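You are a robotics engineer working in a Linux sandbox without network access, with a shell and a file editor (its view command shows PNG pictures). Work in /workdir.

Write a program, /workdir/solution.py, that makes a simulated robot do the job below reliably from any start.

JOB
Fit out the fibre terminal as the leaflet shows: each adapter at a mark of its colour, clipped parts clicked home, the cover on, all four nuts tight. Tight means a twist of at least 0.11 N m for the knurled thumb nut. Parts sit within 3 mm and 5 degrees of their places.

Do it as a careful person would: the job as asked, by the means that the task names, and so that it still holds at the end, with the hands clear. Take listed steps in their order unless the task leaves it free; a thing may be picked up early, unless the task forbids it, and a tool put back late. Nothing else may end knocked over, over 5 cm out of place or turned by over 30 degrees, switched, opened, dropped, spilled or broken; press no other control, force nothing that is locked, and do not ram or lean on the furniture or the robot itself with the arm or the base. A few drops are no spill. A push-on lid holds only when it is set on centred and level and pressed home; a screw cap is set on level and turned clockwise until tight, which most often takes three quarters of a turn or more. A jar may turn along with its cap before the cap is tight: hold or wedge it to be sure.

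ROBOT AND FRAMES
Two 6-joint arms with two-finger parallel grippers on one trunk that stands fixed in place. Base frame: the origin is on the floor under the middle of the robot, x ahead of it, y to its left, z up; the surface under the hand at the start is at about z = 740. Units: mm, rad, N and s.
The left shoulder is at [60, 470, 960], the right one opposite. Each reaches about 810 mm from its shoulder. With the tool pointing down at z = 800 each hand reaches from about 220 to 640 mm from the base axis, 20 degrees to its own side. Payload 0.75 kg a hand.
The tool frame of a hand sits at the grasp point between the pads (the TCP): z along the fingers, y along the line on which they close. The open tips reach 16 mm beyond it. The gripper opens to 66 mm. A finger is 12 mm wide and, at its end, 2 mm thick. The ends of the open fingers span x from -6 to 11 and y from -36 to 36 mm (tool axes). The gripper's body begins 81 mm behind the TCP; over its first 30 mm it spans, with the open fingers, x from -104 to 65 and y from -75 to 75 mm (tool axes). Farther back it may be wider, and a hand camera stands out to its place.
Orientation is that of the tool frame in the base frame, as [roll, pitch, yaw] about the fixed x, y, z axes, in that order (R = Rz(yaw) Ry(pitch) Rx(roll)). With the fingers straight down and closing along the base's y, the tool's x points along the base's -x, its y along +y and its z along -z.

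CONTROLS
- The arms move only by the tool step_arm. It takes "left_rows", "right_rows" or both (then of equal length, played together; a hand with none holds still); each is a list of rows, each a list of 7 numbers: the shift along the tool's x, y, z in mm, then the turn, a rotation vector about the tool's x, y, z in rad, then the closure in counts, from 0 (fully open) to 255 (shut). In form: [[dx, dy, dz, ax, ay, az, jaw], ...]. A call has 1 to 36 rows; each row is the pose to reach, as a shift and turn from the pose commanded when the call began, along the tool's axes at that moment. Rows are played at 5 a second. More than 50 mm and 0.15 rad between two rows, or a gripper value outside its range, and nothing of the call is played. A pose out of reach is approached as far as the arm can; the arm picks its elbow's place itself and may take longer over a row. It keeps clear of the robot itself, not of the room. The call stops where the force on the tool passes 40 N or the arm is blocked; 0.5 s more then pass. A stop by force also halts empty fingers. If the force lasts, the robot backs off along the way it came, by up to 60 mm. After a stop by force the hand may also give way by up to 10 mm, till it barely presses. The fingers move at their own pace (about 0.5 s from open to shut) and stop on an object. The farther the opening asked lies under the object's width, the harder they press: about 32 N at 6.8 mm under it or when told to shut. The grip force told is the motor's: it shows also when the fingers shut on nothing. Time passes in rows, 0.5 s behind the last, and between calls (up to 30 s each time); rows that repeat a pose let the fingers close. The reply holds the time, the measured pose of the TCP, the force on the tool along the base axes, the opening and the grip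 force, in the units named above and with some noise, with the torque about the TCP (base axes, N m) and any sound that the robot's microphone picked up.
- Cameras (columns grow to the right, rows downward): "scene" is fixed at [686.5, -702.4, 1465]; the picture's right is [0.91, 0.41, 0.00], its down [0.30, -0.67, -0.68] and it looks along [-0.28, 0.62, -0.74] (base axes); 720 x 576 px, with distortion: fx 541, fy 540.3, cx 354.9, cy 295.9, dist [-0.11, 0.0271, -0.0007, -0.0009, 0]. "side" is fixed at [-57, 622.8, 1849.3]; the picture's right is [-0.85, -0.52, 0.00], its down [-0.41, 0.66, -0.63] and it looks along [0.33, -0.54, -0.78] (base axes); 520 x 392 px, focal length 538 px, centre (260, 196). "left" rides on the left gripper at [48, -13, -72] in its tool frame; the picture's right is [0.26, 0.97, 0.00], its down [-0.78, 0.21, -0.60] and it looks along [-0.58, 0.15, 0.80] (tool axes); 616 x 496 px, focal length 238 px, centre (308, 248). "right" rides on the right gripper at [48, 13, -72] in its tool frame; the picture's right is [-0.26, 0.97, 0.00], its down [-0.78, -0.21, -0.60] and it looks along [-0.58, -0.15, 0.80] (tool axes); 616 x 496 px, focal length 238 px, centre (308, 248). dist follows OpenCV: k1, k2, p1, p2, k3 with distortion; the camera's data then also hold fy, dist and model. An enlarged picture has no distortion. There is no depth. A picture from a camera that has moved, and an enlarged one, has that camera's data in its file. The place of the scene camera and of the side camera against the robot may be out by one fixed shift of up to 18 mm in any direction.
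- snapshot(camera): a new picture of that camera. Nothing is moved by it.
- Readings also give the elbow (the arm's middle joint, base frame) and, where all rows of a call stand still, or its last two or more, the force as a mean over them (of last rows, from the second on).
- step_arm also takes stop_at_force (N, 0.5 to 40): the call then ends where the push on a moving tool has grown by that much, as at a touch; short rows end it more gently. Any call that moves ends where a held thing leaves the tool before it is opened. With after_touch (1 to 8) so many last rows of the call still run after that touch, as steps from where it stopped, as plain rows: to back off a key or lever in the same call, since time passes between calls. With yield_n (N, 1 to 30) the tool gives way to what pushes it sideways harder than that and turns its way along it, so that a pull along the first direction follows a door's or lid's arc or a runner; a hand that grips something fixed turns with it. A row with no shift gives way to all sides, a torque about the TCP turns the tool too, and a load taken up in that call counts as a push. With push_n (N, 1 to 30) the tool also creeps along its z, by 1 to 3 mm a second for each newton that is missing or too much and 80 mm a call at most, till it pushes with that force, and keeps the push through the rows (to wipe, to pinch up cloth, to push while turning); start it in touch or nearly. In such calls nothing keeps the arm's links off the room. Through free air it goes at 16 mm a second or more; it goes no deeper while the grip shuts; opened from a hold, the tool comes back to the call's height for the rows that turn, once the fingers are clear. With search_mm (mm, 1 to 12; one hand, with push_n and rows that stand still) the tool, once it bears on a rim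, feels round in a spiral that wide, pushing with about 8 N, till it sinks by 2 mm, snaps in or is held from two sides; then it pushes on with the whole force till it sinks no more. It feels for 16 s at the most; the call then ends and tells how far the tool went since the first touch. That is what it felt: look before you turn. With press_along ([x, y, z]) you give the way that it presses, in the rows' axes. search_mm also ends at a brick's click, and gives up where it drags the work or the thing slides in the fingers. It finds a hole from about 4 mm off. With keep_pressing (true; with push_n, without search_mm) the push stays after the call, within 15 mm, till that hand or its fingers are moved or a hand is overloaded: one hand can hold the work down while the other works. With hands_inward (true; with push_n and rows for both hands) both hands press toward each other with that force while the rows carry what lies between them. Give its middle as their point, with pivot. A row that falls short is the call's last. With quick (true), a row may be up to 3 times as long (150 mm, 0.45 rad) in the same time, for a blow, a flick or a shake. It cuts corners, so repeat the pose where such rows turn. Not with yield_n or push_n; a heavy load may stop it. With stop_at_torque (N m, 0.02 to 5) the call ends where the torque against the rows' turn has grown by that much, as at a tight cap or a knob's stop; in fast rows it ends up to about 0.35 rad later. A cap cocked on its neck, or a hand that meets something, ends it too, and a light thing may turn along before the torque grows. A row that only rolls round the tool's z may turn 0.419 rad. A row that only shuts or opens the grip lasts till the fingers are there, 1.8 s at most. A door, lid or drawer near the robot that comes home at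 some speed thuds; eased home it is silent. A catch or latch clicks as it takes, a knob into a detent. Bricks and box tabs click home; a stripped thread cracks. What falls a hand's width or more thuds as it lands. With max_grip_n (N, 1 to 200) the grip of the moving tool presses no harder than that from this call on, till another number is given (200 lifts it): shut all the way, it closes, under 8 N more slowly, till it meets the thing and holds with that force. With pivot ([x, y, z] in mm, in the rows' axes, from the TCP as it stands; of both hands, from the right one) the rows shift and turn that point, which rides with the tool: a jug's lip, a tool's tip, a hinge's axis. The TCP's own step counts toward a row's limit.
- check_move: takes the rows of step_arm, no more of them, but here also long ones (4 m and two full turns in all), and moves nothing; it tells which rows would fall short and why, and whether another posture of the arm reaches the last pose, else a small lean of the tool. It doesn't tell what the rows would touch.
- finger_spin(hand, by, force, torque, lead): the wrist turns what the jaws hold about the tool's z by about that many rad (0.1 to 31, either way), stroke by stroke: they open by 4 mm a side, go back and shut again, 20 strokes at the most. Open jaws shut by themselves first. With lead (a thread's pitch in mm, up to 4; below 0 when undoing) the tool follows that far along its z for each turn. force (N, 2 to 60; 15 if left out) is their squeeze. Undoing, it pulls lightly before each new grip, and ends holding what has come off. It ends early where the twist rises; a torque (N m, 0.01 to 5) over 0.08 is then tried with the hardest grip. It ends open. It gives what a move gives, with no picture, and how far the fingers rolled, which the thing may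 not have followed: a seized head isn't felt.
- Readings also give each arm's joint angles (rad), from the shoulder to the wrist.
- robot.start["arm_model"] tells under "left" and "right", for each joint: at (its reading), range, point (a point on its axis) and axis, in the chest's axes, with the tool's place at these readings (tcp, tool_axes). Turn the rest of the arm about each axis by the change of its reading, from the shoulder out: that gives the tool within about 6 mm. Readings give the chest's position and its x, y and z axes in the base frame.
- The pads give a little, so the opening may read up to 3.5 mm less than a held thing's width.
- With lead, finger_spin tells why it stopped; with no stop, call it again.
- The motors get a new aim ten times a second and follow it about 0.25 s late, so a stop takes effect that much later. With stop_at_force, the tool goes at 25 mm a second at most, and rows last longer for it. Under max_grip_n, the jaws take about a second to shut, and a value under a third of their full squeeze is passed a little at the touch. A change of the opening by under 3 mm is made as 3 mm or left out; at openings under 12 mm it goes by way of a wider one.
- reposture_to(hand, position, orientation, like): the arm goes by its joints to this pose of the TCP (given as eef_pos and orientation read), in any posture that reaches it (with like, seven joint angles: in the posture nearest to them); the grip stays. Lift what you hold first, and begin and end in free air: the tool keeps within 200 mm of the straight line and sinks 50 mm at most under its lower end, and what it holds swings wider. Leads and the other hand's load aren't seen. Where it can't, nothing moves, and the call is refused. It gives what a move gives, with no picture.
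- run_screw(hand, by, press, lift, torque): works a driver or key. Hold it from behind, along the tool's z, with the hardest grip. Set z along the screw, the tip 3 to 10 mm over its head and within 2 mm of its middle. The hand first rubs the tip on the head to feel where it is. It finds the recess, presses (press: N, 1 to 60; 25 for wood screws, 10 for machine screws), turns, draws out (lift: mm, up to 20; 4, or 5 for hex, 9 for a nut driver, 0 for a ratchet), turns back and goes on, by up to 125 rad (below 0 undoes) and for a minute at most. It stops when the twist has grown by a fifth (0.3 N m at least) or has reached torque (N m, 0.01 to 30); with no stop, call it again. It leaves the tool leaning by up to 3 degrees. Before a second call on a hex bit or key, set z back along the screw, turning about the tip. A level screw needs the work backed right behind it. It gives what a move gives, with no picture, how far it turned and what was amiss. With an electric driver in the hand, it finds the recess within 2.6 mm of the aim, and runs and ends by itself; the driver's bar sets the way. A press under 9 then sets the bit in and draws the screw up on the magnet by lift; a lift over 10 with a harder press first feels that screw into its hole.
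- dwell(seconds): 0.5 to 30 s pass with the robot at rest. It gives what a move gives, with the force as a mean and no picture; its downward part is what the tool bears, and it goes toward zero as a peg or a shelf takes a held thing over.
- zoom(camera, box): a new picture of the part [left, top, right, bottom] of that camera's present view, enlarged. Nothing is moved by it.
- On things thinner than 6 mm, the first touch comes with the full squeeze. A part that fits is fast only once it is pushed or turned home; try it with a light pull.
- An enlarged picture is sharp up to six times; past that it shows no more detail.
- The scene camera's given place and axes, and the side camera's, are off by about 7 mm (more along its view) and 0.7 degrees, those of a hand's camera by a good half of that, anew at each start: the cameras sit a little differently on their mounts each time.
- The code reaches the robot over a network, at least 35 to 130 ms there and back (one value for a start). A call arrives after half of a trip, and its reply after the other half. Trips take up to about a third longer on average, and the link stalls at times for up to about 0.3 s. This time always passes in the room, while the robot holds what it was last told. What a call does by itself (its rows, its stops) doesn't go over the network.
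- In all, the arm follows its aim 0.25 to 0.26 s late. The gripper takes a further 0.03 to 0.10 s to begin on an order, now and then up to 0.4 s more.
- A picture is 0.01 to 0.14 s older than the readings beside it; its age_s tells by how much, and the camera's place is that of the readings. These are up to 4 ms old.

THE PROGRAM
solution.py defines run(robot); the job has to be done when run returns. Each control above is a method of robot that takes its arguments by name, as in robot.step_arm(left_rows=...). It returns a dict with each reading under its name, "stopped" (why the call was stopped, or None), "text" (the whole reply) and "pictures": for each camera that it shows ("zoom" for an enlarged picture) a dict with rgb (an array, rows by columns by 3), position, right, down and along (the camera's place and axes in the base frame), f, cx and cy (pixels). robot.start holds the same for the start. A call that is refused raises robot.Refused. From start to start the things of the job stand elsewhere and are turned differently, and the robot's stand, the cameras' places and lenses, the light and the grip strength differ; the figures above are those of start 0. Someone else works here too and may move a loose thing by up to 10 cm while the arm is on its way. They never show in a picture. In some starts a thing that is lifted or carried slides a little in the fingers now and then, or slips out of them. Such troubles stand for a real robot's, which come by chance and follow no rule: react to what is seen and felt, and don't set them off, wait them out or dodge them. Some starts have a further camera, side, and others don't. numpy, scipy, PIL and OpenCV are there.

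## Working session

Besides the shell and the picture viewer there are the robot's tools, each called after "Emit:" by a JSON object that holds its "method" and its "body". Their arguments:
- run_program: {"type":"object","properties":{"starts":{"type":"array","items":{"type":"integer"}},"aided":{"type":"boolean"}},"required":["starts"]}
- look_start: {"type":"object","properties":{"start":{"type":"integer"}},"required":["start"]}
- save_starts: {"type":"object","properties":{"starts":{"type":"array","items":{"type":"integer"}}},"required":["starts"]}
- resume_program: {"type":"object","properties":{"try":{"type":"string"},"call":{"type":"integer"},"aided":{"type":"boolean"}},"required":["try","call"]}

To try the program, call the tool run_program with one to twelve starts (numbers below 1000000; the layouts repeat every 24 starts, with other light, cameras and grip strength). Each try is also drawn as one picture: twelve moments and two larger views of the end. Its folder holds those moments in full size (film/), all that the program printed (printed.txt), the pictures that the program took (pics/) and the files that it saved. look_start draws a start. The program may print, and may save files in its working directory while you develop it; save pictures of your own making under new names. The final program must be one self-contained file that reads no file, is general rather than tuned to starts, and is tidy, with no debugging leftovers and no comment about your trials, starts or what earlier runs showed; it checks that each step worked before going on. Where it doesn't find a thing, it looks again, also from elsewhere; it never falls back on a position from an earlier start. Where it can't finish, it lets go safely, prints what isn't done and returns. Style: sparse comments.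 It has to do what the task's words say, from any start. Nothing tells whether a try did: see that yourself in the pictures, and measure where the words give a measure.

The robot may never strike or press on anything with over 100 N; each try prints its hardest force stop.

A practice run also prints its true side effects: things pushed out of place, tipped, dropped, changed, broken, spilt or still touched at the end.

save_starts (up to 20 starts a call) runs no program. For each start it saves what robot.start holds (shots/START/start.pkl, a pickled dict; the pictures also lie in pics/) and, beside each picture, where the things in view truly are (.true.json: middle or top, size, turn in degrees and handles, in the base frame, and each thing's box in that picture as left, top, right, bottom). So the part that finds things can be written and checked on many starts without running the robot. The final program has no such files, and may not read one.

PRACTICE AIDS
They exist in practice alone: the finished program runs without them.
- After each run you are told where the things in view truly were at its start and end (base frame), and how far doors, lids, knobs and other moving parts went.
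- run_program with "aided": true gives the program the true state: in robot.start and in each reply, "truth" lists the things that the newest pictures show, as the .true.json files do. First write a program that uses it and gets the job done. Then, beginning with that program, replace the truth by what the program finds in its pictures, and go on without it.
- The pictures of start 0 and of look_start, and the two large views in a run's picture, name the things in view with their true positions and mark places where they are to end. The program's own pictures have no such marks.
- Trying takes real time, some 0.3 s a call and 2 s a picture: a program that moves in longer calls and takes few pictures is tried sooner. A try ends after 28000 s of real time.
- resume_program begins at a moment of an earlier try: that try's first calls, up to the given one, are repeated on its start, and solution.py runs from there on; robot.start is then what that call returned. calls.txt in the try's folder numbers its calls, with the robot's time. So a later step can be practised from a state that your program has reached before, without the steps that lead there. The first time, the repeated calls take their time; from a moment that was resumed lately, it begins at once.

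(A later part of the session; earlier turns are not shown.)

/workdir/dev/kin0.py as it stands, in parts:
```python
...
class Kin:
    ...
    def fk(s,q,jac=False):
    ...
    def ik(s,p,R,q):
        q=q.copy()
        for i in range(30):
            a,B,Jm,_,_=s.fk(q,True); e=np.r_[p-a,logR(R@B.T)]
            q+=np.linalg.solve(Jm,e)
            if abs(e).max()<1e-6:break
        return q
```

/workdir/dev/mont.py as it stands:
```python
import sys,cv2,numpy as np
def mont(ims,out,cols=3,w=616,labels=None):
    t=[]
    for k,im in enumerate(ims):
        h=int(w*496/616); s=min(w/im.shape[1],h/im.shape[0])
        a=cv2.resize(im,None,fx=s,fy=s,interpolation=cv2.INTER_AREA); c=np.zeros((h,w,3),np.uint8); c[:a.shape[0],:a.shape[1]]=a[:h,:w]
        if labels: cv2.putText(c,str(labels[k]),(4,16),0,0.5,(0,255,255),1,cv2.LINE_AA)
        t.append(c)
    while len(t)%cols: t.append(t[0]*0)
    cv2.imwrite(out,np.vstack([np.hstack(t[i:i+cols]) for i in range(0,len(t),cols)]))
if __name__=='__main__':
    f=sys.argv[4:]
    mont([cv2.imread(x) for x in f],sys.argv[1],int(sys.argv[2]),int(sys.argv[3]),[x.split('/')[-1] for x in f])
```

```bash
cd /workdir && cat dev/lib.py dev/kin0.py dev/x_base.py dev/cad_shell.py dev/calib0.py; cat solution.py
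```

```text
import glob,sys,pickle,json
for _f in sorted(glob.glob('/workdir/src/*.py')):
    exec(compile(open(_f).read(),_f,'exec'),globals())
np.set_printoptions(suppress=True,linewidth=200,precision=2)
from mont import mont
def campose(p):
    u,_,v=np.linalg.svd(np.c_[p['right'],p['down'],p['along']])
    return pose(p['position'],u@v)
def draw(view,edges,T,met=None,scale=1,img=None):
    if img is None: img=cv2.resize(view.rgb[:,:,::-1],None,fx=scale,fy=scale,interpolation=cv2.INTER_CUBIC).copy()
    uv=view.project(apply(T,edges.P))
    for k,p in enumerate(uv):
        c=(0,255,255) if met is None else ((0,255,0) if met[k]>0.25 else (0,0,255))
        cv2.circle(img,tuple(((p+0.5)*scale*16-8).astype(int)),12,c,-1,cv2.LINE_AA,4)
    return img
import numpy as np, pickle
from scipy.spatial.transform import Rotation as Ro
from x_base import rv,logR
J=[0,1,3,4,5,6]
class Kin:
    def __init__(s,m):
        s.at=np.array(m['at'])[J]; s.P=np.array(m['point'])[J]+[0,0,960]; s.A=np.array(m['axis'])[J]; s.A/=np.linalg.norm(s.A,axis=1)[:,None]
        s.tcp=np.array(m['tcp'])+[0,0,960]; u,_,v=np.linalg.svd(np.array(m['tool_axes']).T); s.R=u@v
    def fk(s,q,jac=False):
        R=np.eye(3);t=np.zeros(3);ax=[];pt=[]
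        for j in range(6):
            ax.append(R@s.A[j]);pt.append(R@s.P[j]+t)
            r=rv(s.A[j]*(q[j]-s.at[j])); t=t+R@(s.P[j]-r@s.P[j]); R=R@r
        p=R@s.tcp+t
        if jac:
            ax=np.array(ax);pt=np.array(pt)
            return p,R@s.R,np.vstack([np.cross(ax,p-pt).T,ax.T]),pt,ax
        return p,R@s.R
    def ik(s,p,R,q):
        q=q.copy()
        for i in range(30):
            a,B,Jm,_,_=s.fk(q,True); e=np.r_[p-a,logR(R@B.T)]
            q+=np.linalg.solve(Jm,e)
            if abs(e).max()<1e-6:break
        return q
import numpy as np, cv2, pickle, time, os
from scipy.spatial.transform import Rotation as Ro
def rv(v): return Ro.from_rotvec(v).as_matrix()
def logR(R): return Ro.from_matrix(R).as_rotvec()
def Rz(a): return rv([0,0,a])
DOWN=np.diag([-1.,1,-1])
class X:
    def __init__(s,robot):
        s.r=robot; s.last=robot.start; s.log=[]; s.cmd={h:s.pose(h) for h in('left','right')}; s.jaw={'left':0,'right':0}
    def pose(s,h):
        return np.array(s.last[h+'_eef_pos']),Ro.from_euler('xyz',s.last[h+'_orientation']).as_matrix()
    def rec(s,r,tag):
        if 'left_eef_pos' in r: s.last=r
        d={k:v for k,v in r.items() if k!='pictures'}
        d['tag']=tag; d['cmd']=dict(s.cmd); d['pictures']=r.get('pictures',{}); d['state']={k:v for k,v in s.last.items() if k not in('pictures','text','truth')}
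        s.log.append(d); return r
    def go(s,h,p,R,jaw=None,step=30,hold=0,tag='',**kw):
        p0,R0=s.cmd[h]; p=np.array(p,float)
        if jaw is not None: s.jaw[h]=jaw
        d=R0.T@(p-p0); w=logR(R0.T@R)
        n=max(1,int(np.ceil(max(np.linalg.norm(d)/step,np.linalg.norm(w)/0.14))))
        rows=[[*map(float,d*k/n),*map(float,w*k/n),s.jaw[h]] for k in range(1,n+1)]
        rows+=[rows[-1]]*hold
        t=time.time()
        r=s.r.step_arm(**{h+'_rows':rows},**kw); s.cmd[h]=(p,R); s.rec(r,tag)
        q,Q=s.pose(h)
        print(tag,h,'t',r['time_s'],'real %.2f'%(time.time()-t),'cmd',p.round(1),'err',(q-p).round(1),np.degrees(logR(Q@R.T)).round(1),'F',r[h+'_contact_force'],'op',r[h+'_opening'],r['stopped'],list(r.get('pictures',{})))
        return r
    def snap(s,c,tag=''):
        t=time.time(); r=s.rec(s.r.snapshot(camera=c),tag); print('snap',time.time()-t); return r
    def zoom(s,c,box,tag=''):
        t=time.time(); r=s.rec(s.r.zoom(camera=c,box=box),tag); print('zoom',time.time()-t); return r
    def save(s): pickle.dump(s.log,open('log.pkl','wb'))
CAMP={'left':np.array([48,-13,-72.]),'right':np.array([48,13,-72.])}
def proj(p,X):
    d=np.atleast_2d(X)-p['position']; z=d@p['along']
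    return np.c_[d@p['right']/z*p['f']+p['cx'],d@p['down']/z*p['f']+p['cy']],z
def closeup(x,h,T,yaw,size,z=815,ahead=-10,tag='',full=True):
    R=Rz(yaw)@DOWN; T=np.array(T,float)
    p=np.r_[T[:2],z]+R@[-ahead*-1,0,0]
    x.go(h,p,R,hold=1,tag=tag)
    pic=x.snap(h,tag)['pictures'][h]
    (uv,),(d,)=proj(pic,T); r=size/d*pic['f']
    b=[max(0,uv[0]-r*1.24),max(0,uv[1]-r),min(616,uv[0]+r*1.24),min(496,uv[1]+r)]
    x.zoom(h,[int(v) for v in b],tag)
from lib import *
P0=dict(L=99,W=68,H=22,t=2.4,fl=2.4,sill=8,fi=-58.5,ft=2.6,sw=7,cw=11,ch=21,pitch=29,my0=-55,my1=-46,mw=6,
 n1=-43,n2=-72,nw=8.5,nz=10,px=110,pr=8.5,ph=34,sr=2.5,sh=48,wy=6,wh=20,
 s1=-25,s2=-69,sy=-9,spr=4.5,sph=15,tr=3.5,tph=17,d1=0.5,d2=86.5,dy=20,br=6,bh=14,dr=2.5,dh=24,
 c1=-31,c2=-83,cy=38,csh=27,b0=-91,b1=-23,bw=6,bz=9,k0=15,k1=78,ky0=-37,ky1=-19.5,kt=2.4,kh=8)
def shell(p):
    g=type('P',(),p); L,W,H,t=g.L,g.W,g.H,g.t
    B=[(-L,L,-W,W,0,g.fl),(-L,-L+t,-W,W,0,H),(L-t,L,-W,W,0,H),(-L,L,W-t,W,0,g.nz),(-L,g.n2-g.nw,W-t,W,0,H),(g.n2+g.nw,g.n1-g.nw,W-t,W,0,H),(g.n1+g.nw,L,W-t,W,0,H),(-L,L,-W,g.fi,0,g.sill)]
    xs=[(k-2.5)*g.pitch for k in range(6)]
    for a,b in zip([None]+xs,xs+[None]):
        for w,y0,y1,h in((g.sw,-W,-W+g.ft,H),(g.sw,g.fi-g.ft,g.fi,H),(g.cw,-W+g.ft,g.fi-g.ft,g.ch)):
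            B.append((-L if a is None else a+w,L if b is None else b-w,y0,y1,0,h))
    B+=[(g.b0,g.b1,g.cy-g.bw,g.cy+g.bw,0,g.bz),(g.k0,g.k1,g.ky0,g.ky0+g.kt,0,g.kh),(g.k0,g.k1,g.ky1-g.kt,g.ky1,0,g.kh),(g.k0,g.k0+g.kt,g.ky0,g.ky1,0,g.kh),(g.k1-g.kt,g.k1,g.ky0,g.ky1,0,g.kh)]
    B+=[(s*L,s*g.px,-g.wy,g.wy,0,g.wh) for s in(-1,1)]
    B=[b+(WHITE,) for b in B]
    B+=[(x-g.mw,x+g.mw,g.my0,g.my1,g.fl,g.fl+0.05,c) for x,c in zip(xs,(BLUE,BLUE,GREEN,GREEN,BLUE,GREEN))]
    C=[]
    for s in(-1,1): C+=[(s*g.px,0,g.pr,0,g.ph,WHITE),(s*g.px,0,g.sr,g.ph,g.sh-0.8,STEEL)]
    for x in(g.s1,g.s2): C+=[(x,g.sy,g.spr,0,g.sph,WHITE),(x,g.sy,g.tr,g.tph-0.05,g.tph,WHITE)]
    for x in(g.d1,g.d2): C+=[(x,g.dy,g.br,0,g.bh,WHITE),(x,g.dy,g.dr,g.bh,g.dh,WHITE)]
    for x in(g.c1,g.c2): C+=[(x,g.cy,g.sr,g.bz,g.csh,STEEL)]
    return Shape(B,C)
def fingermask(v):
    g=cv2.GaussianBlur(v.rgb.max(2),(0,0),1.5)
    v.blind=cv2.dilate((g<58).astype(np.uint8),np.ones((7,7)))>0
def locate(v,sh,T,rng=np.random.default_rng(0)):
    things=[(sh,np.eye(4))]
    for s,a,blur in((12,3,5),(4,1.5,2.5),(1.5,0.7,1.2)):
        e=Edges(v,things,T,floor=np.eye(4))
        for it in range(2):
            Ts=[T]+[nudge(T,np.r_[rng.normal(0,s/(1+it),3)*[1,1,.6],rad(rng.normal(0,a/(1+it),3))]) for _ in range(2500)]
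            sc=scan(e,Ts,blur); T=Ts[sc.argmax()]
    e=Edges(v,things,T,floor=np.eye(4))
    return refine([e],T,T,spread(20,5),(3,1.5,0.8))
if __name__=='__main__':
    import time
    L=pickle.load(open('/workdir/runs/004_start3/log.pkl','rb'))
    sh=shell(P0); W=flat(461,-176,740,rad(-91)); ims=[]
    for d in L:
        if 'right' in d['pictures'] and len(ims)<12:
            p=d['pictures']['right']; v=View(p); fingermask(v); T0=inv(campose(p))@W
            t=time.time(); f=locate(v,sh,T0)
            Cw=W@inv(f.T); C0=campose(p)
            print(round(f.support,2),f.count,Cw[:3,3]-C0[:3,3],np.degrees(rotvec(Cw[:3,:3]@C0[:3,:3].T)),round(time.time()-t,1))
            ims.append(draw(v,f.edges[0],f.T,f.met,1.5))
    mont([i[:560] for i in ims[:12:2]],'/tmp/m.png',2,924)
from lib import *
from kin0 import Kin,J
from scipy.optimize import least_squares
p,G=pickle.load(open('shell_ba2.pkl','rb'))
st=pickle.load(open('/workdir/shots/3/start.pkl','rb')); K=Kin(st['arm_model']['right'])
rows=[]
for f in G:
    s=f['state']; R=Rotation.from_euler('xyz',s['right_orientation']).as_matrix(); T=pose(s['right_eef_pos'],R)
    q=K.ik(T[:3,3],R,np.array(s['right_joint angles'])[J]); _,_,Jm,pt,ax=K.fk(q,True)
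    pts=[(pt[1]+pt[2])/2,(pt[2]+pt[4])/2,(pt[4]+T[:3,3])/2]; tau=np.zeros(6)
    for j in range(6):
        for k,(c,m) in enumerate(zip(pts,(0.8,0.7,0.9))):
            if j<=(1,2,5)[k]: tau[j]+=ax[j]@np.cross(c-pt[j],[0,0,-9.81*m])/1000
    rows.append((q,inv(T)@f['C'],tau,f['T']))
def res(x,mode):
    W=flat(461+x[0],-176+x[1],740+x[2],rad(-91)+x[3]); out=[]
    for q,M,tau,T in rows:
        dq=x[4:10]+(x[16:22]*tau if mode else 0)
        C=nudge(pose(*K.fk(q+dq))@M,x[10:16]); Cm=W@inv(T)
        d=gap(Cm@inv(M),C@inv(M)); R=(Cm@inv(M))[:3,:3]; out.append(np.r_[R@d[:3],np.degrees(R@d[3:])*3])
    return np.r_[np.ravel(out),x[:3]/0.5,x[3]/0.005,x[4:10]/0.1,x[10:13]/4,x[13:16]/0.01,x[16:22]/0.02]
for mode in(0,1):
    r=least_squares(res,np.zeros(22),args=(mode,)); x=r.x
    print('W',x[:3],np.degrees(x[3]),'off',np.degrees(x[4:10]),'mount',x[10:13],np.degrees(x[13:16]),'comp deg/Nm',np.degrees(x[16:22]))
    e=r.fun[:6*len(rows)].reshape(-1,6)/[1,1,1,3,3,3]; print('rms',e.std(0))
print(np.c_[e,[r[2][1:5] for r in rows]])
import numpy as np, cv2, pickle, time, os
from scipy.spatial.transform import Rotation as Ro
def rv(v): return Ro.from_rotvec(v).as_matrix()
def logR(R): return Ro.from_matrix(R).as_rotvec()
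def Rz(a): return rv([0,0,a])
DOWN=np.diag([-1.,1,-1])
class X:
    def __init__(s,robot):
        s.r=robot; s.last=robot.start; s.log=[]; s.cmd={h:s.pose(h) for h in('left','right')}; s.jaw={'left':0,'right':0}
    def pose(s,h):
        return np.array(s.last[h+'_eef_pos']),Ro.from_euler('xyz',s.last[h+'_orientation']).as_matrix()
    def rec(s,r,tag):
        if 'left_eef_pos' in r: s.last=r
        d={k:v for k,v in r.items() if k!='pictures'}
        d['tag']=tag; d['cmd']=dict(s.cmd); d['pictures']=r.get('pictures',{}); d['state']={k:v for k,v in s.last.items() if k not in('pictures','text','truth')}
        s.log.append(d); return r
    def go(s,h,p,R,jaw=None,step=30,hold=0,tag='',**kw):
        p0,R0=s.cmd[h]; p=np.array(p,float)
        if jaw is not None: s.jaw[h]=jaw
        d=R0.T@(p-p0); w=logR(R0.T@R)
        n=max(1,int(np.ceil(max(np.linalg.norm(d)/step,np.linalg.norm(w)/0.14))))
        rows=[[*map(float,d*k/n),*map(float,w*k/n),s.jaw[h]] for k in range(1,n+1)]
        rows+=[rows[-1]]*hold
        t=time.time()
        r=s.r.step_arm(**{h+'_rows':rows},**kw); s.cmd[h]=(p,R); s.rec(r,tag)
        q,Q=s.pose(h)
        print(tag,h,'t',r['time_s'],'real %.2f'%(time.time()-t),'cmd',p.round(1),'err',(q-p).round(1),np.degrees(logR(Q@R.T)).round(1),'F',r[h+'_contact_force'],'op',r[h+'_opening'],r['stopped'],list(r.get('pictures',{})))
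        return r
    def snap(s,c,tag=''):
        t=time.time(); r=s.rec(s.r.snapshot(camera=c),tag); print('snap',time.time()-t); return r
    def zoom(s,c,box,tag=''):
        t=time.time(); r=s.rec(s.r.zoom(camera=c,box=box),tag); print('zoom',time.time()-t); return r
    def save(s): pickle.dump(s.log,open('log.pkl','wb'))
CAMP={'left':np.array([48,-13,-72.]),'right':np.array([48,13,-72.])}
def proj(p,X):
    d=np.atleast_2d(X)-p['position']; z=d@p['along']
    return np.c_[d@p['right']/z*p['f']+p['cx'],d@p['down']/z*p['f']+p['cy']],z
def closeup(x,h,T,yaw,size,z=815,ahead=-10,tag='',full=True):
    R=Rz(yaw)@DOWN; T=np.array(T,float)
    p=np.r_[T[:2],z]+R@[-ahead*-1,0,0]
    x.go(h,p,R,hold=1,tag=tag)
    pic=x.snap(h,tag)['pictures'][h]
    (uv,),(d,)=proj(pic,T); r=size/d*pic['f']
    b=[max(0,uv[0]-r*1.24),max(0,uv[1]-r),min(616,uv[0]+r*1.24),min(496,uv[1]+r)]
    x.zoom(h,[int(v) for v in b],tag)
import numpy as np, pickle
from scipy.spatial.transform import Rotation as Ro
J=[0,1,3,4,5,6]
class Kin:
    def __init__(s,m):
        s.at=np.array(m['at'])[J]; s.P=np.array(m['point'])[J]+[0,0,960]; s.A=np.array(m['axis'])[J]; s.A/=np.linalg.norm(s.A,axis=1)[:,None]
        s.tcp=np.array(m['tcp'])+[0,0,960]; u,_,v=np.linalg.svd(np.array(m['tool_axes']).T); s.R=u@v
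    def fk(s,q,jac=False):
        R=np.eye(3);t=np.zeros(3);ax=[];pt=[]
        for j in range(6):
            ax.append(R@s.A[j]);pt.append(R@s.P[j]+t)
            r=rv(s.A[j]*(q[j]-s.at[j])); t=t+R@(s.P[j]-r@s.P[j]); R=R@r
        p=R@s.tcp+t
        if jac:
            ax=np.array(ax);pt=np.array(pt)
            return p,R@s.R,np.vstack([np.cross(ax,p-pt).T,ax.T]),pt,ax
        return p,R@s.R
    def ik(s,p,R,q):
        q=q.copy()
        for i in range(30):
            a,B,Jm,_,_=s.fk(q,True); e=np.r_[p-a,logR(R@B.T)]
            q+=np.linalg.solve(Jm,e)
            if abs(e).max()<1e-6:break
        return q
def run(robot):
    rng=np.random.default_rng(1); out=[]
    for h,sg in(('right',-1),('left',1)):
        K=Kin(robot.start['arm_model'][h])
        for (px,py,yaw) in [(430,150,0),(330,270,1.5),(480,120,-1.5)][:3 if h=='right' else 1]:
            p=np.array([px,py*sg,825.]); R=Rz(yaw)@DOWN
            r=robot.reposture_to(hand=h,position=p.tolist(),orientation=Ro.from_matrix(R).as_euler('xyz').tolist())
            q0=K.ik(p,R,np.array(r[h+'_joint angles'])[J]); qc=q0.copy(); out.append((h,qc.copy(),r,'rp'))
            v=np.zeros(6)
            for k in range(45):
                if k%5==0: v=np.where(qc>q0,-1,1)*rng.choice([1.5,3,6,12,20],6)*1e-3
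                if k%5==3: v=v*rng.choice([0.2,0.5,1],6)
                qn=np.clip(qc+v,q0-0.04,q0+0.04); a,A=K.fk(qc); b,B=K.fk(qn)
                row=[*map(float,A.T@(b-a)),*map(float,logR(A.T@B)),0]
                r=robot.step_arm(**{h+'_rows':[row]*(3 if k%9==8 else 1)}); qc=qn; out.append((h,qc.copy(),r,'s'))
        robot.reposture_to(hand=h,position=[300,350*sg,950],orientation=[np.pi,0,np.pi])
    pickle.dump((robot.start['arm_model'],out),open('log.pkl','wb'))
```

```bash
cd /workdir && ls start0/pics runs/005_start3 runs/006_start3 runs/006_start3/pics | head -120; python3 -c "
import pickle
st=pickle.load(open('shots/3/start.pkl','rb'))
print(st.keys()); print(st['arm_model']['right']); print(st['text'][:1500])
"
```

```text
runs/005_start3:
calls.txt
film
film.png
log.pkl
pics
printed.txt
solution.py

runs/006_start3:
calls.txt
film
film.png
pics
printed.txt
solution.py

runs/006_start3/pics:
000_left.json
000_left.png
000_right.json
000_right.png
000_scene.json
000_scene.png
000_side.json
000_side.png
005_right.json
005_right.png
006_zoom.json
006_zoom.png
009_right.json
009_right.png
010_zoom.json
010_zoom.png
014_right.json
014_right.png
015_zoom.json
015_zoom.png
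018_right.json
018_right.png
019_zoom.json
019_zoom.png
023_right.json
023_right.png
024_zoom.json
024_zoom.png
027_right.json
027_right.png
028_zoom.json
028_zoom.png
032_right.json
032_right.png
033_zoom.json
033_zoom.png
036_right.json
036_right.png
037_zoom.json
037_zoom.png
041_right.json
041_right.png
042_zoom.json
042_zoom.png
045_right.json
045_right.png
046_zoom.json
046_zoom.png
050_right.json
050_right.png
051_zoom.json
051_zoom.png
055_right.json
055_right.png
056_zoom.json
056_zoom.png
059_right.json
059_right.png
060_zoom.json
060_zoom.png
064_right.json
064_right.png

start0/pics:
000_left.json
000_left.png
000_right.json
000_right.png
000_scene.json
000_scene.png
000_side.json
000_side.png
dict_keys(['stopped', 'text', 'time_s', 'left_eef_pos', 'left_orientation', 'left_contact_force', 'left_torque', 'left_opening', 'left_gripper_force', 'left_joint angles', 'left_elbow', 'right_eef_pos', 'right_orientation', 'right_contact_force', 'right_torque', 'right_opening', 'right_gripper_force', 'right_joint angles', 'right_elbow', 'chest position', 'chest axes', 'pictures', 'arm_model'])
{'at': [0.34243, 0.13125, 0.0, 1.59733, 0.00017, 1.43274, 0.33807], 'range': [[-3.05433, 3.05433], [-1.81514, 1.22173], [0.0, 0.0], [0.03491, 3.10669], [-3.05433, 3.05433], [-1.8326, 2.19911], [-3.05433, 3.05433]], 'point': [[60.0, -470.0, -48.0], [60.0, -470.0, 0.0], [60.0, -470.0, 0.0], [152.6, -437.0, 289.6], [338.6, -370.7, 258.2], [431.7, -337.5, 242.5], [429.7, -338.2, 137.8]], 'axis': [[0.0, 0.0, 1.0], [-0.3358, 0.9419, 0.0], [0.0, 0.0, 0.0], [-0.3358, 0.9419, 0.0], [0.9302, 0.3317, -0.1571], [-0.3358, 0.9419, 0.0002], [-0.0187, -0.0064, -0.9998]], 'slides': [False, False, False, False, False, False, False], 'tcp': [428.0, -338.8, 42.8], 'tool_axes': [[-0.9998, -0.0036, 0.018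], [-0.0037, 1.0, -0.0064], [-0.0179, -0.0064, -0.9998]]}
time_s: 0.0
left_eef_pos: [350.8, 36.1, 1023.0]
left_orientation: [3.123, -0.014, 3.137]
left_contact_force: [0.5, 0.2, -0.6]
left_torque: [0.01, -0.02, 0.03]
left_opening: 66.0
left_gripper_force: 0.0
left_joint angles: [0.979, 0.677, 0.0, 0.67, 0.002, 1.817, 0.974]
left_elbow: [191.1, 275.0, 1156.2]
right_eef_pos: [428.2, -338.5, 1002.9]
right_orientation: [-3.135, -0.017, -3.138]
right_contact_force: [0.7, 0.4, 0.5]
right_torque: [0.04, -0.03, -0.01]
right_opening: 66.0
right_gripper_force: 0.1
right_joint angles: [0.342, 0.131, 0.0, 1.597, 0.0, 1.433, 0.339]
right_elbow: [153.1, -437.0, 1250.1]
chest position: [-0.0, -0.0, 960.1]
chest axes: [[1.0, 0.0004, 0.0], [-0.0004, 1.0, 0.0], [0.0, 0.0, 1.0]]
```

View /workdir/start0/pics/000_scene.png

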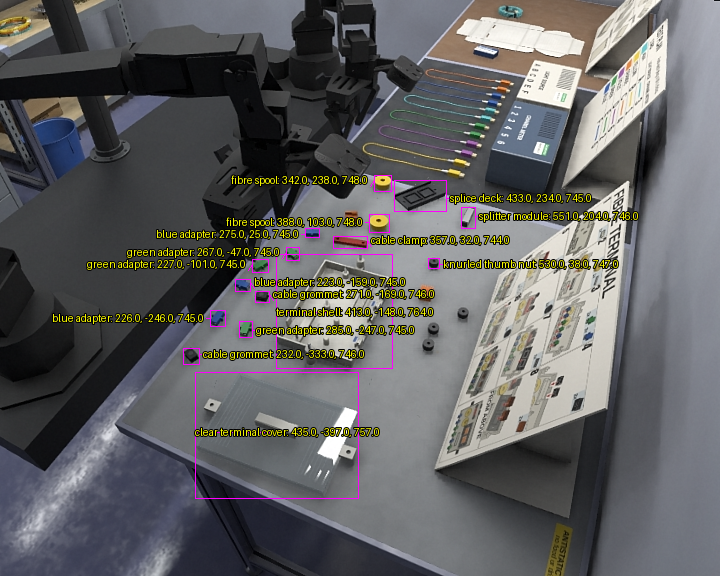

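```bash
cd /workdir/dev && cat > jid.py <<'EOF'
from lib import *
from kin0 import Kin,J
for s in (3,):
    am,out=pickle.load(open(f'/workdir/runs/008_start{s}/log.pkl','rb'))
    K={h:Kin(am[h]) for h in am if h in('left','right')}
    prev=None
    for h,qc,r,tag in out[:46]:
        R=Rotation.from_euler('xyz',r[h+'_orientation']).as_matrix(); p=np.array(r[h+'_eef_pos'])
        qr=np.array(r[h+'_joint angles'])[J]
        q=K[h].ik(p,R,qr)
        _,_,Jm,_,_=K[h].fk(q,True); Jm=Jm.copy(); Jm[:3]/=1000
        tau=Jm.T@np.r_[r[h+'_contact_force'],r[h+'_torque']]
        dc=np.zeros(6) if prev is None else qc-prev[0]; dq=np.zeros(6) if prev is None else qr-prev[1]
        print(tag,' '.join('%5.1f'%v for v in dc*1e3),'|',' '.join('%4.0f'%v for v in dq*1e3),'|',' '.join('%5.1f'%v for v in (qc-qr)*1e3),'|',' '.join('%5.2f'%v for v in tau))
        prev=(qc,qr)
    print((q-qr)*1e3)
EOF
python3 jid.py
```

```text
rp   0.0   0.0   0.0   0.0   0.0   0.0 |    0    0    0    0    0    0 |   1.0  -7.7 -15.4  -1.5  -6.9  10.0 | -0.18  0.82  3.31 -0.23  2.18 -0.15
s   6.0   6.0  12.0  20.0   1.5   1.5 |    0    3    3   17  -11    5 |   7.0  -4.7  -6.4   1.5   5.6   6.5 | -0.40 -2.02 -1.29 -0.27 -0.12 -0.09
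s   6.0   6.0  12.0  20.0   1.5   1.5 |    7    9    9   16    2    5 |   6.0  -7.7  -3.4   5.5   5.1   3.0 | -0.10 -1.68 -1.03 -0.18 -0.14 -0.13
s   6.0   6.0  12.0   0.0   1.5   1.5 |    5    7    9    5    7    0 |   7.0  -8.7  -0.4   0.5  -0.4   4.5 | -0.53 -1.36 -1.02 -0.23 -0.24 -0.05
s   6.0   6.0   2.4   0.0   1.5   0.8 |    7    5    3    0    2    2 |   6.0  -7.7  -1.0   0.5  -0.9   3.3 | -0.34 -0.92 -0.22 -0.18  0.14 -0.08
s   6.0   6.0   1.6   0.0   1.5   0.8 |    6    9    2    0    5    0 |   6.0 -10.7  -1.4   0.5  -4.4   4.0 | -0.15 -0.91  0.21 -0.11  0.49 -0.05
s  -3.0 -20.0  -3.0  -6.0 -12.0  -6.0 |    0    0    2   -3  -17   -2 |   3.0 -30.7  -6.4  -2.5   0.6   0.0 | -0.47  0.55 -1.77  0.01 -1.55  0.11
s  -3.0 -20.0  -3.0  -6.0 -12.0  -6.0 |    0  -18    0   -6   -9    0 |  -0.0 -32.7  -9.4  -2.5  -2.4  -6.0 |  0.56  0.90 -1.14  0.36 -1.14  0.12
s  -3.0 -20.0  -3.0  -6.0 -12.0  -6.0 |    0  -17    0  -10   -9   -7 |  -3.0 -35.7 -12.4   1.5  -5.4  -5.0 |  0.08  1.76  0.73  0.16 -0.12  0.07
s  -0.6  -4.0  -3.0  -6.0 -11.5  -3.0 |    0   -9   -2   -2  -17   -5 |  -3.6 -30.7 -13.4  -2.5   0.1  -3.0 |  0.19  1.96 -0.09  0.25 -0.79  0.14
s  -0.6  -4.0  -3.0  -6.0   0.0  -3.0 |    0   -1   -2   -2    1   -7 |  -4.2 -33.7 -14.4  -6.5  -0.9   1.0 |  0.20  2.26  0.33  0.28 -0.59  0.14
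s -20.0   3.0  -6.0 -12.0   1.5   3.0 |  -20    0   -7  -15    4    0 |  -4.2 -30.7 -13.4  -3.5  -3.4   4.0 |  0.20  1.94  1.48  0.13  0.29 -0.01
s -20.0   3.0  -6.0 -12.0   1.5   3.0 |  -19    0   -3  -14    0    7 |  -5.2 -27.7 -16.4  -1.5  -1.9   0.0 |  0.22  1.47  0.58  0.13 -0.09 -0.04
s -19.8   3.0  -6.0 -12.0   1.5   3.0 |  -19    0   -4  -14    0    5 |  -6.0 -24.7 -18.4   0.5  -0.4  -2.0 |  0.15  1.29  1.06  0.10  0.34 -0.08
s   0.0   1.5  -6.0  -2.4   0.8   1.5 |    0    0   -9    0    2    0 |  -6.0 -23.2 -15.4  -1.9  -1.6  -0.5 |  0.10  2.07  2.51  0.06  0.98 -0.05
s   0.0   1.5  -6.0  -2.4   0.8   1.5 |    0    0  -10   -4    0    2 |  -6.0 -21.7 -11.4  -0.3  -0.9  -1.0 | -0.36  0.59  0.55 -0.13  0.24 -0.07
s  20.0   3.0   6.0   3.0   1.5  12.0 |   10    0    0    2   -2    7 |   4.0 -18.7  -5.4   0.7   2.6   4.0 | -0.49 -0.20 -0.26 -0.26 -0.17 -0.05
s  20.0   3.0   6.0   3.0   1.5  12.0 |   21    0    9    0   -2   12 |   3.0 -15.7  -8.4   3.7   6.1   4.0 |  0.26 -0.63 -1.82 -0.08 -1.04 -0.13
s  20.0   3.0   6.0   3.0   1.5  12.0 |   20    0    1    4    5   16 |   3.0 -12.7  -3.4   2.7   2.6   0.0 | -0.43 -1.71 -1.92 -0.32 -0.77 -0.15
s   4.0   0.6   3.0   1.5   0.3  10.0 |    3    0    7    0   -3    5 |   4.0 -12.1  -7.4   4.2   5.9   5.0 | -0.08 -0.96 -1.68 -0.17 -0.79 -0.13
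s   4.0   0.6   3.0   1.5   0.3   0.0 |    4    0    0    3    9    0 |   4.0 -11.5  -4.4   2.7  -2.8   5.0 | -0.51 -0.55  0.18 -0.36  0.29 -0.16
s -12.0  20.0  -1.5  12.0   3.0  -6.0 |    0   17    0   11    1    0 |  -8.0  -8.5  -5.9   3.7  -0.8  -1.0 |  0.32 -0.26  1.19  0.04  0.93 -0.04
s -12.0  20.0  -1.5  12.0   3.0  -6.0 |  -14   19    0   15   -1   -2 |  -6.0  -7.5  -7.4   0.7   3.2  -5.0 |  0.14 -0.51  1.00  0.03  0.87  0.09
s -12.0  15.8  -1.5  12.0   3.0  -6.0 |  -13   16    0   12    5   -3 |  -5.0  -7.7  -8.9   0.7   1.2  -8.0 |  0.09 -0.03  1.72  0.07  1.22  0.11
s -12.0   0.0  -1.5   2.4   0.6  -6.0 |  -10    2   -1    0    2  -11 |  -7.0  -9.7  -9.4   3.1  -0.2  -3.0 |  0.12 -0.21  1.50 -0.01  1.16  0.00
s -12.0   0.0  -1.5   2.4   0.6  -6.0 |  -12    0    0    0    0   -3 |  -7.0  -9.7 -10.9   5.5   0.4  -6.0 |  0.30  0.40  2.06  0.14  1.32  0.05
s   6.0  -6.0  -3.0  -1.5   6.0 -12.0 |    0    0   -4    0   10  -12 |  -1.0 -15.7  -9.9   4.0  -3.6  -6.0 | -0.10  1.07  3.04 -0.01  1.74  0.10
s   6.0  -6.0  -3.0  -1.5   6.0 -12.0 |    0    0   -3    2    5   -7 |   5.0 -21.7  -9.9   0.5  -2.6 -11.0 | -0.56  1.27  2.29 -0.03  1.14  0.16
s   6.0  -6.0  -3.0  -1.5   6.0 -12.0 |    5    0    0    0   -1  -18 |   6.0 -27.7 -12.9  -1.0   4.4  -5.0 | -0.30  1.22  0.55 -0.10 -0.07  0.07
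s   3.0  -6.0  -1.5  -0.8   6.0 -12.0 |    2    0    0    0    3  -16 |   7.0 -33.7 -14.4  -1.8   7.4  -1.0 | -0.62  1.88  0.06 -0.21 -0.78  0.07
s   3.0  -6.0  -1.5  -0.8   6.0  -2.0 |    5   -6    0    0    9    0 |   5.0 -33.7 -15.9  -2.5   4.4  -3.0 | -0.52  2.15  0.63 -0.29 -0.46 -0.03
s   6.0  -1.5  12.0  -6.0 -20.0   6.0 |    3   -1    0   -2  -14    0 |   8.0 -34.2  -3.9  -6.5  -1.6   3.0 | -0.75  0.72 -1.87 -0.21 -1.66 -0.01
s   6.0  -1.5  12.0  -6.0 -20.0   6.0 |    9    0    3   -8  -12    2 |   5.0 -35.7   5.1  -4.5  -9.6   7.0 | -0.26 -0.02 -3.29 -0.21 -2.35 -0.11
s   6.0  -1.5  12.0  -6.0 -11.3   6.0 |    4   -6   21   -7  -21    9 |   7.0 -31.2  -3.9  -3.5   0.1   4.0 | -0.71  1.12 -1.56 -0.16 -1.63  0.04
s   3.0  -0.3   4.5  -3.0   0.0   6.0 |    1   -1    2    0    0    0 |   9.0 -30.5  -1.4  -6.5   0.1  10.0 | -0.18 -0.18 -3.13 -0.00 -2.14 -0.00
s   3.0  -0.3   0.0  -3.0   0.0   6.0 |    2    0    0   -2    3    5 |  10.0 -30.8  -1.4  -7.5  -2.9  11.0 | -0.38  0.51 -1.90 -0.16 -1.62 -0.09
s  -3.0  -6.0 -20.0   3.0   3.0  20.0 |    4   -4   -5   -2    0   19 |   3.0 -32.8 -16.4  -2.5   0.1  12.0 | -0.13  2.39  1.36 -0.22  0.03 -0.16
s  -3.0  -6.0 -20.0   3.0   3.0  20.0 |    0   -3  -23    4    7   21 |  -0.0 -35.8 -13.4  -3.5  -3.9  11.0 |  0.13  2.51  1.15 -0.07 -0.16 -0.11
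s  -3.0  -6.0 -20.0   3.0   3.0  10.0 |    0   -6  -19   -2    2   19 |  -3.0 -35.8 -14.4   1.5  -2.9   2.0 | -0.12  2.17  1.21 -0.06 -0.02 -0.07
s  -1.5  -3.0 -20.0   1.5   3.0   0.0 |    0   -3  -21    3    7    2 |  -4.5 -35.8 -13.4  -0.0  -6.9   0.0 | -0.16  2.42  1.28 -0.19 -0.05 -0.09
s  -1.5  -3.0   0.0   1.5   3.0   0.0 |    0    0   -6    0    3    0 |  -6.0 -38.8  -7.4   1.5  -6.9   0.0 |  0.42  2.15  0.26  0.08 -0.68 -0.03
s  -1.5   1.5   6.0 -20.0   1.5 -12.0 |   -2   -5    2  -12   -7   -7 |  -5.5 -32.3  -3.4  -6.5   1.6  -5.0 |  0.09  0.32 -2.91  0.21 -2.31  0.16
s  -1.5   1.5   6.0 -20.0   1.5 -12.0 |   -2    0    5  -22    4  -14 |  -5.0 -30.8  -2.4  -4.5  -0.9  -3.0 |  0.08  0.84 -1.63  0.22 -1.58  0.15
s  -1.5   1.5   6.0  -4.0   1.5 -12.0 |   -3    0    9    0   -2  -12 |  -3.5 -29.3  -5.4  -8.5   2.6  -3.0 |  0.37 -0.09 -3.26  0.29 -2.33  0.15
s  -1.5   1.5   6.0   0.0   0.8 -12.0 |    0    0    0   -6    4   -5 |  -5.0 -27.8   0.6  -2.5  -0.6 -10.0 |  0.66 -0.19 -2.49  0.39 -1.82  0.12
s  -1.5   1.5   6.0   0.0   0.8 -12.0 |   -2    0    7    0    1  -21 |  -4.5 -26.3  -0.4  -2.5  -0.9  -1.0 |  0.43 -0.56 -2.75  0.10 -1.89  0.05
[-0.2  -1.66  1.81  1.26 -1.2  -0.92]
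```

```bash
cd /workdir/dev && cat > jid.py <<'EOF'
from lib import *
from kin0 import Kin,J
def grav(K,q):
    p,R,Jm,pt,ax=K.fk(q,True)
    lever=lambda j,c: ax[j]@np.cross(c-pt[j],[0,0,-1.])/1000
    return [lever(1,pt[2]),lever(2,pt[4]),lever(4,p)],p
rows=[]
for s in (3,5,8):
    am,out=pickle.load(open(f'/workdir/runs/008_start{s}/log.pkl','rb'))
    K={h:Kin(am[h]) for h in am if h in('left','right')}
    for seg in range(4):
        Q=[];C=[];D=[]
        for h,qc,r,tag in out[46*seg:46*seg+46]:
            R=Rotation.from_euler('xyz',r[h+'_orientation']).as_matrix(); p=np.array(r[h+'_eef_pos'])
            qr=np.array(r[h+'_joint angles'])[J]
            Q.append(K[h].ik(p,R,qr)); C.append(qc); D.append(Q[-1]-qr)
        Q=np.array(Q)*1e3;C=np.array(C)*1e3; e=(C-Q)[1:]; dq=np.diff(Q,axis=0)
        g,p=grav(K[h],Q.mean(0)/1e3)
        txt=''
        for j in range(6):
            up=e[dq[:,j]>2,j]; dn=e[dq[:,j]<-2,j]
            txt+=' | %5.1f %4.1f (%3.1f)'%((up.mean()+dn.mean())/2,(up.mean()-dn.mean())/2,np.r_[up-up.mean(),dn-dn.mean()].std())
        print(s,h[0],np.round(g,3).tolist(),txt, 'rp',(C-Q)[0].round(0))
print(np.std(D,0)*1e3,np.mean(D,0)*1e3)
for k in range(1,30): print((C[k]-C[k-1]).round(1),(Q[k]-Q[k-1]).round(1),(C[k]-Q[k]).round(1))
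st=pickle.load(open('/workdir/shots/3/start.pkl','rb')); print({k:v for k,v in st['pictures']['right'].items() if k!='rgb'})
EOF
python3 jid.py
```

```text
3 r [0.229, 0.258, -0.004]  |  -0.1  5.6 (1.5) | -21.3 13.0 (1.9) |  -8.5  5.6 (2.8) |  -0.7  2.0 (2.7) |  -1.2 -0.1 (3.5) |   0.0  4.5 (4.0) rp [  0.  -8. -15.  -1.  -6.  10.]
3 r [0.129, 0.205, -0.005]  |   0.3  5.4 (1.9) | -14.4 10.0 (1.6) |  -6.8  5.7 (2.3) |   0.3  1.1 (2.5) |   0.6  0.6 (3.5) |   0.2  3.7 (4.3) rp [ -6. -25.   3.   2.  -4. -17.]
3 r [0.266, 0.281, -0.006]  |  -0.3  4.7 (1.7) | -22.9 12.7 (3.9) | -10.1  2.2 (5.9) |  -0.6  0.7 (1.9) |   0.6 -0.2 (3.8) |   0.5  4.1 (3.1) rp [  4.  -9. -17.  -1.   1.   5.]
3 l [0.231, 0.257, -0.012]  |   0.2  4.7 (1.2) | -21.5 13.2 (1.6) |  -9.1  5.3 (2.3) |   0.0  2.3 (2.5) |   0.9 -0.7 (3.3) |  -0.9  3.2 (3.6) rp [ -2. -37.   2.  -1.  -4.  -3.]
5 r [0.229, 0.258, -0.004]  |   0.5  5.2 (1.4) | -20.0 12.6 (1.6) |  -8.7  6.4 (3.4) |  -1.5  1.2 (3.3) |  -0.5 -1.6 (2.9) |   0.4  4.2 (3.5) rp [-6. -6. -1.  0. -3. -3.]
5 r [0.129, 0.205, -0.005]  |   0.8  5.2 (2.6) | -14.6  9.5 (1.4) |  -7.5  6.8 (3.7) |   0.0  1.8 (2.9) |   0.8  0.5 (3.1) |   0.3  3.3 (4.4) rp [ -6. -25.   2.   1.  -1.  -4.]
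5 r [0.266, 0.281, -0.006]  |  -0.3  4.7 (1.6) | -22.4 13.0 (4.9) |  -7.1  4.5 (6.1) |  -1.1  1.4 (2.6) |  -0.7  0.4 (4.4) |   1.2  3.5 (3.7) rp [  4. -10. -18.   1.   1.   5.]
5 l [0.231, 0.257, -0.012]  |  -0.4  5.7 (1.8) | -21.5 13.4 (2.4) |  -9.3  7.1 (4.5) |   0.6  2.4 (2.5) |   0.5 -1.0 (3.3) |  -1.1  2.2 (4.4) rp [-1. -5. -4. -2. -2. -1.]
8 r [0.23, 0.258, -0.004]  |   0.4  4.7 (1.4) | -21.1 13.0 (1.7) |  -6.5  5.0 (4.9) |  -0.6  0.7 (2.6) |  -1.7 -1.0 (3.3) |   0.2  4.6 (3.4) rp [  6.  -5. -21.  -0.  -1.  10.]
8 r [0.129, 0.205, -0.005]  |   0.0  5.7 (1.9) | -14.1  8.2 (4.8) |  -8.0  5.9 (3.8) |   0.5  0.7 (2.8) |   0.7  0.5 (3.3) |  -0.2  4.8 (3.9) rp [ -5. -25.   4.   1.  -6.  -7.]
8 r [0.266, 0.281, -0.006]  |  -0.2  4.9 (1.5) | -23.0 14.7 (3.4) | -10.9  7.2 (4.6) |   0.5  1.9 (2.6) |   1.1  0.8 (4.2) |   1.0  4.5 (2.4) rp [  5.  -4. -27.   1.   9.   9.]
8 l [0.231, 0.257, -0.012]  |  -0.5  5.2 (1.2) | -22.1 13.0 (2.5) |  -9.0  7.3 (3.5) |   0.1  2.8 (2.2) |   0.8 -0.0 (4.0) |  -0.7  4.6 (3.1) rp [-3. -6. -2. -0. -1. -4.]
[0.56 0.64 0.95 0.83 1.02 1.03] [ 0.19  0.11 -0.26  0.12 -0.06  0.28]
[ 1.5 12.  20.  12.  12.   6. ] [-0.3 16.3 15.7  9.  10.3 -0.1] [ -1.6 -10.6   2.3   2.6   1.    2.5]
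[ 1.5 12.  20.  12.  12.   6. ] [ 0.3 13.6 18.1 11.8 10.5  6.9] [ -0.3 -12.2   4.2   2.8   2.5   1.6]
[ 1.5 12.   0.  12.  12.   6. ] [-0.2  9.8  7.3 10.6 10.   3.2] [  1.3 -10.   -3.2   4.1   4.5   4.5]
[0.8 2.4 0.  4.  4.  6. ] [ 0.8  0.7 -0.6  5.3  2.8  3. ] [ 1.3 -8.3 -2.6  2.8  5.8  7.4]
[0.8 1.6 0.  0.  0.  6. ] [-0.8  5.   0.5  2.4  7.8  3.3] [  2.8 -11.8  -3.1   0.4  -2.1  10.2]
[-20.   -3.   -1.5 -20.  -12.  -12. ] [-12.    1.1  -1.  -18.6  -8.5   2.5] [ -5.2 -15.9  -3.6  -1.   -5.6  -4.3]
[-20.   -3.   -1.5 -20.  -12.  -12. ] [-22.3  -0.3   0.3 -16.3 -19.5  -9.2] [ -2.9 -18.5  -5.4  -4.7   1.9  -7.2]
[ -6.   -3.   -1.5 -20.  -12.  -12. ] [ -2.7   0.7  -0.5 -25.4  -6.5  -9.4] [ -6.2 -22.2  -6.3   0.7  -3.6  -9.7]
[  0.   -1.5  -1.5 -10.   -6.   -6. ] [-1.  -0.5 -0.  -9.1 -7.4 -9.9] [ -5.2 -23.3  -7.8  -0.2  -2.2  -5.9]
[  0.   -1.5  -1.5 -10.   -6.   -6. ] [ 0.1  0.  -1.2 -6.8 -0.8 -1.3] [ -5.3 -24.8  -8.1  -3.4  -7.4 -10.6]
[  3.   -3.  -12.    6.    1.5   1.5] [-0.4 -1.  -3.2  2.1 -5.7 -6. ] [ -1.9 -26.8 -16.8   0.5  -0.2  -3. ]
[  3.   -3.  -12.    6.    1.5   1.5] [ -0.1   0.5 -18.8   2.4   6.4  -0.2] [  1.2 -30.3 -10.    4.1  -5.1  -1.4]
[  3.   -3.  -12.    6.    1.5   1.5] [ 0.  -0.8 -7.9  9.8 -3.3  1.4] [  4.2 -32.5 -14.2   0.3  -0.4  -1.2]
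[ 0.6 -1.5 -6.   6.   1.5  0.3] [-0.3 -0.6 -7.5  3.1  1.9 -1.8] [  5.1 -33.4 -12.7   3.2  -0.7   0.8]
[ 0.6 -1.5 -6.   6.   1.5  0.3] [ 1.1  0.2 -3.6  8.8 -0.1  1.7] [  4.6 -35.1 -15.1   0.4   0.8  -0.6]
[  6. -12.  20.   6.  12.   3.] [  5.4 -14.3   8.5   4.2   4.   -1.7] [  5.3 -32.8  -3.6   2.1   8.9   4.1]
[  6. -12.  20.   6.  12.   3.] [ 9.  -7.9 15.3  3.7 17.6  5.4] [  2.3 -36.9   1.1   4.4   3.3   1.7]
[  6.  -12.   15.5   6.   12.    3. ] [  4.8 -13.   16.4   9.    8.5   1. ] [  3.5 -36.    0.2   1.4   6.7   3.8]
[  3.  -12.    0.    1.2   4.5   0.6] [ 2.3 -8.4  1.3  1.1 15.7  2.5] [  4.2 -39.5  -1.1   1.5  -4.4   1.9]
[ 3.  -8.   0.   1.2  0.   0.6] [ 3.3 -8.5 -1.3 -0.7  1.2  2. ] [  3.9 -39.    0.1   3.4  -5.7   0.4]
[ 6. 20. -3. -3. -3. 20.] [ 4.1  0.   0.3  1.7 -7.4 12.6] [  5.8 -19.   -3.1  -1.3  -1.2   7.9]
[ 6. 20. -3. -3. -3. 20.] [ 7.5  9.5 -0.4 -1.8 -2.4 20. ] [ 4.3 -8.5 -5.7 -2.5 -1.8  7.8]
[ 6.  20.  -3.  -3.  -3.   2.7] [ 5.4 19.8  1.8 -4.9 -9.   5.2] [  4.8  -8.3 -10.5  -0.6   4.2   5.4]
[ 1.2 10.  -0.6 -3.  -3.   0. ] [ 1.   8.1  1.6 -1.5 -7.   2.5] [  5.1  -6.4 -12.8  -2.1   8.2   2.8]
[ 1.2 10.  -0.6 -3.  -3.   0. ] [ 0.2  8.8 -1.6 -2.4  0.5  3. ] [  6.1  -5.2 -11.8  -2.7   4.7  -0.2]
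[ -6.   -3.  -20.   12.   -3.   -1.5] [  0.3   0.5 -10.    8.6  -0.1  -1.5] [ -0.2  -8.7 -21.7   0.7   1.8  -0.2]
[ -6.   -3.  -20.   12.   -3.   -1.5] [ -0.4   0.5 -22.2  13.2  -1.4   0.2] [ -5.8 -12.2 -19.6  -0.5   0.2  -1.9]
[ -6.   -3.  -20.   12.   -3.   -1.5] [ -4.9  -0.1 -18.9   8.7  -1.9  -1.2] [ -6.9 -15.1 -20.6   2.8  -0.9  -2.3]
[-1.2 -1.5 -9.8  6.  -3.  -0.8] [ -1.8   0.4 -14.3   2.   -0.3   1.8] [ -6.3 -17.  -16.2   6.8  -3.6  -4.8]
{'position': array([ 381. , -325.8, 1075.9]), 'right': array([ 0.25,  0.97, -0.01]), 'down': array([ 0.79, -0.2 ,  0.58]), 'along': array([ 0.56, -0.16, -0.81]), 'f': 237.9, 'cx': 308.0, 'cy': 248.0, 'age_s': 0.041}
```

```bash
cd /workdir && python3 dev/mont.py /tmp/m.png 4 400 $(for s in 1 4 7 9 12 15 17 19; do ls shots/$s/*right*.png shots/$s/pics/*right*.png 2>/dev/null | head -1; done); ls shots/1 shots/1/* | head -20; cat dev/mont.py
```

```text
shots/1/start.pkl

shots/1:
pics
start.pkl

shots/1/pics:
000_left.json
000_left.png
000_left.true.json
000_right.json
000_right.png
000_right.true.json
000_scene.json
000_scene.png
000_scene.true.json
000_side.json
000_side.png
000_side.true.json
import sys,cv2,numpy as np
def mont(ims,out,cols=3,w=616,labels=None):
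    t=[]
    for k,im in enumerate(ims):
        h=int(w*496/616); s=min(w/im.shape[1],h/im.shape[0])
        a=cv2.resize(im,None,fx=s,fy=s,interpolation=cv2.INTER_AREA); c=np.zeros((h,w,3),np.uint8); c[:a.shape[0],:a.shape[1]]=a[:h,:w]
        if labels: cv2.putText(c,str(labels[k]),(4,16),0,0.5,(0,255,255),1,cv2.LINE_AA)
        t.append(c)
    while len(t)%cols: t.append(t[0]*0)
    cv2.imwrite(out,np.vstack([np.hstack(t[i:i+cols]) for i in range(0,len(t),cols)]))
if __name__=='__main__':
    f=sys.argv[4:]
    mont([cv2.imread(x) for x in f],sys.argv[1],int(sys.argv[2]),int(sys.argv[3]),[x.split('/')[-1] for x in f])
```

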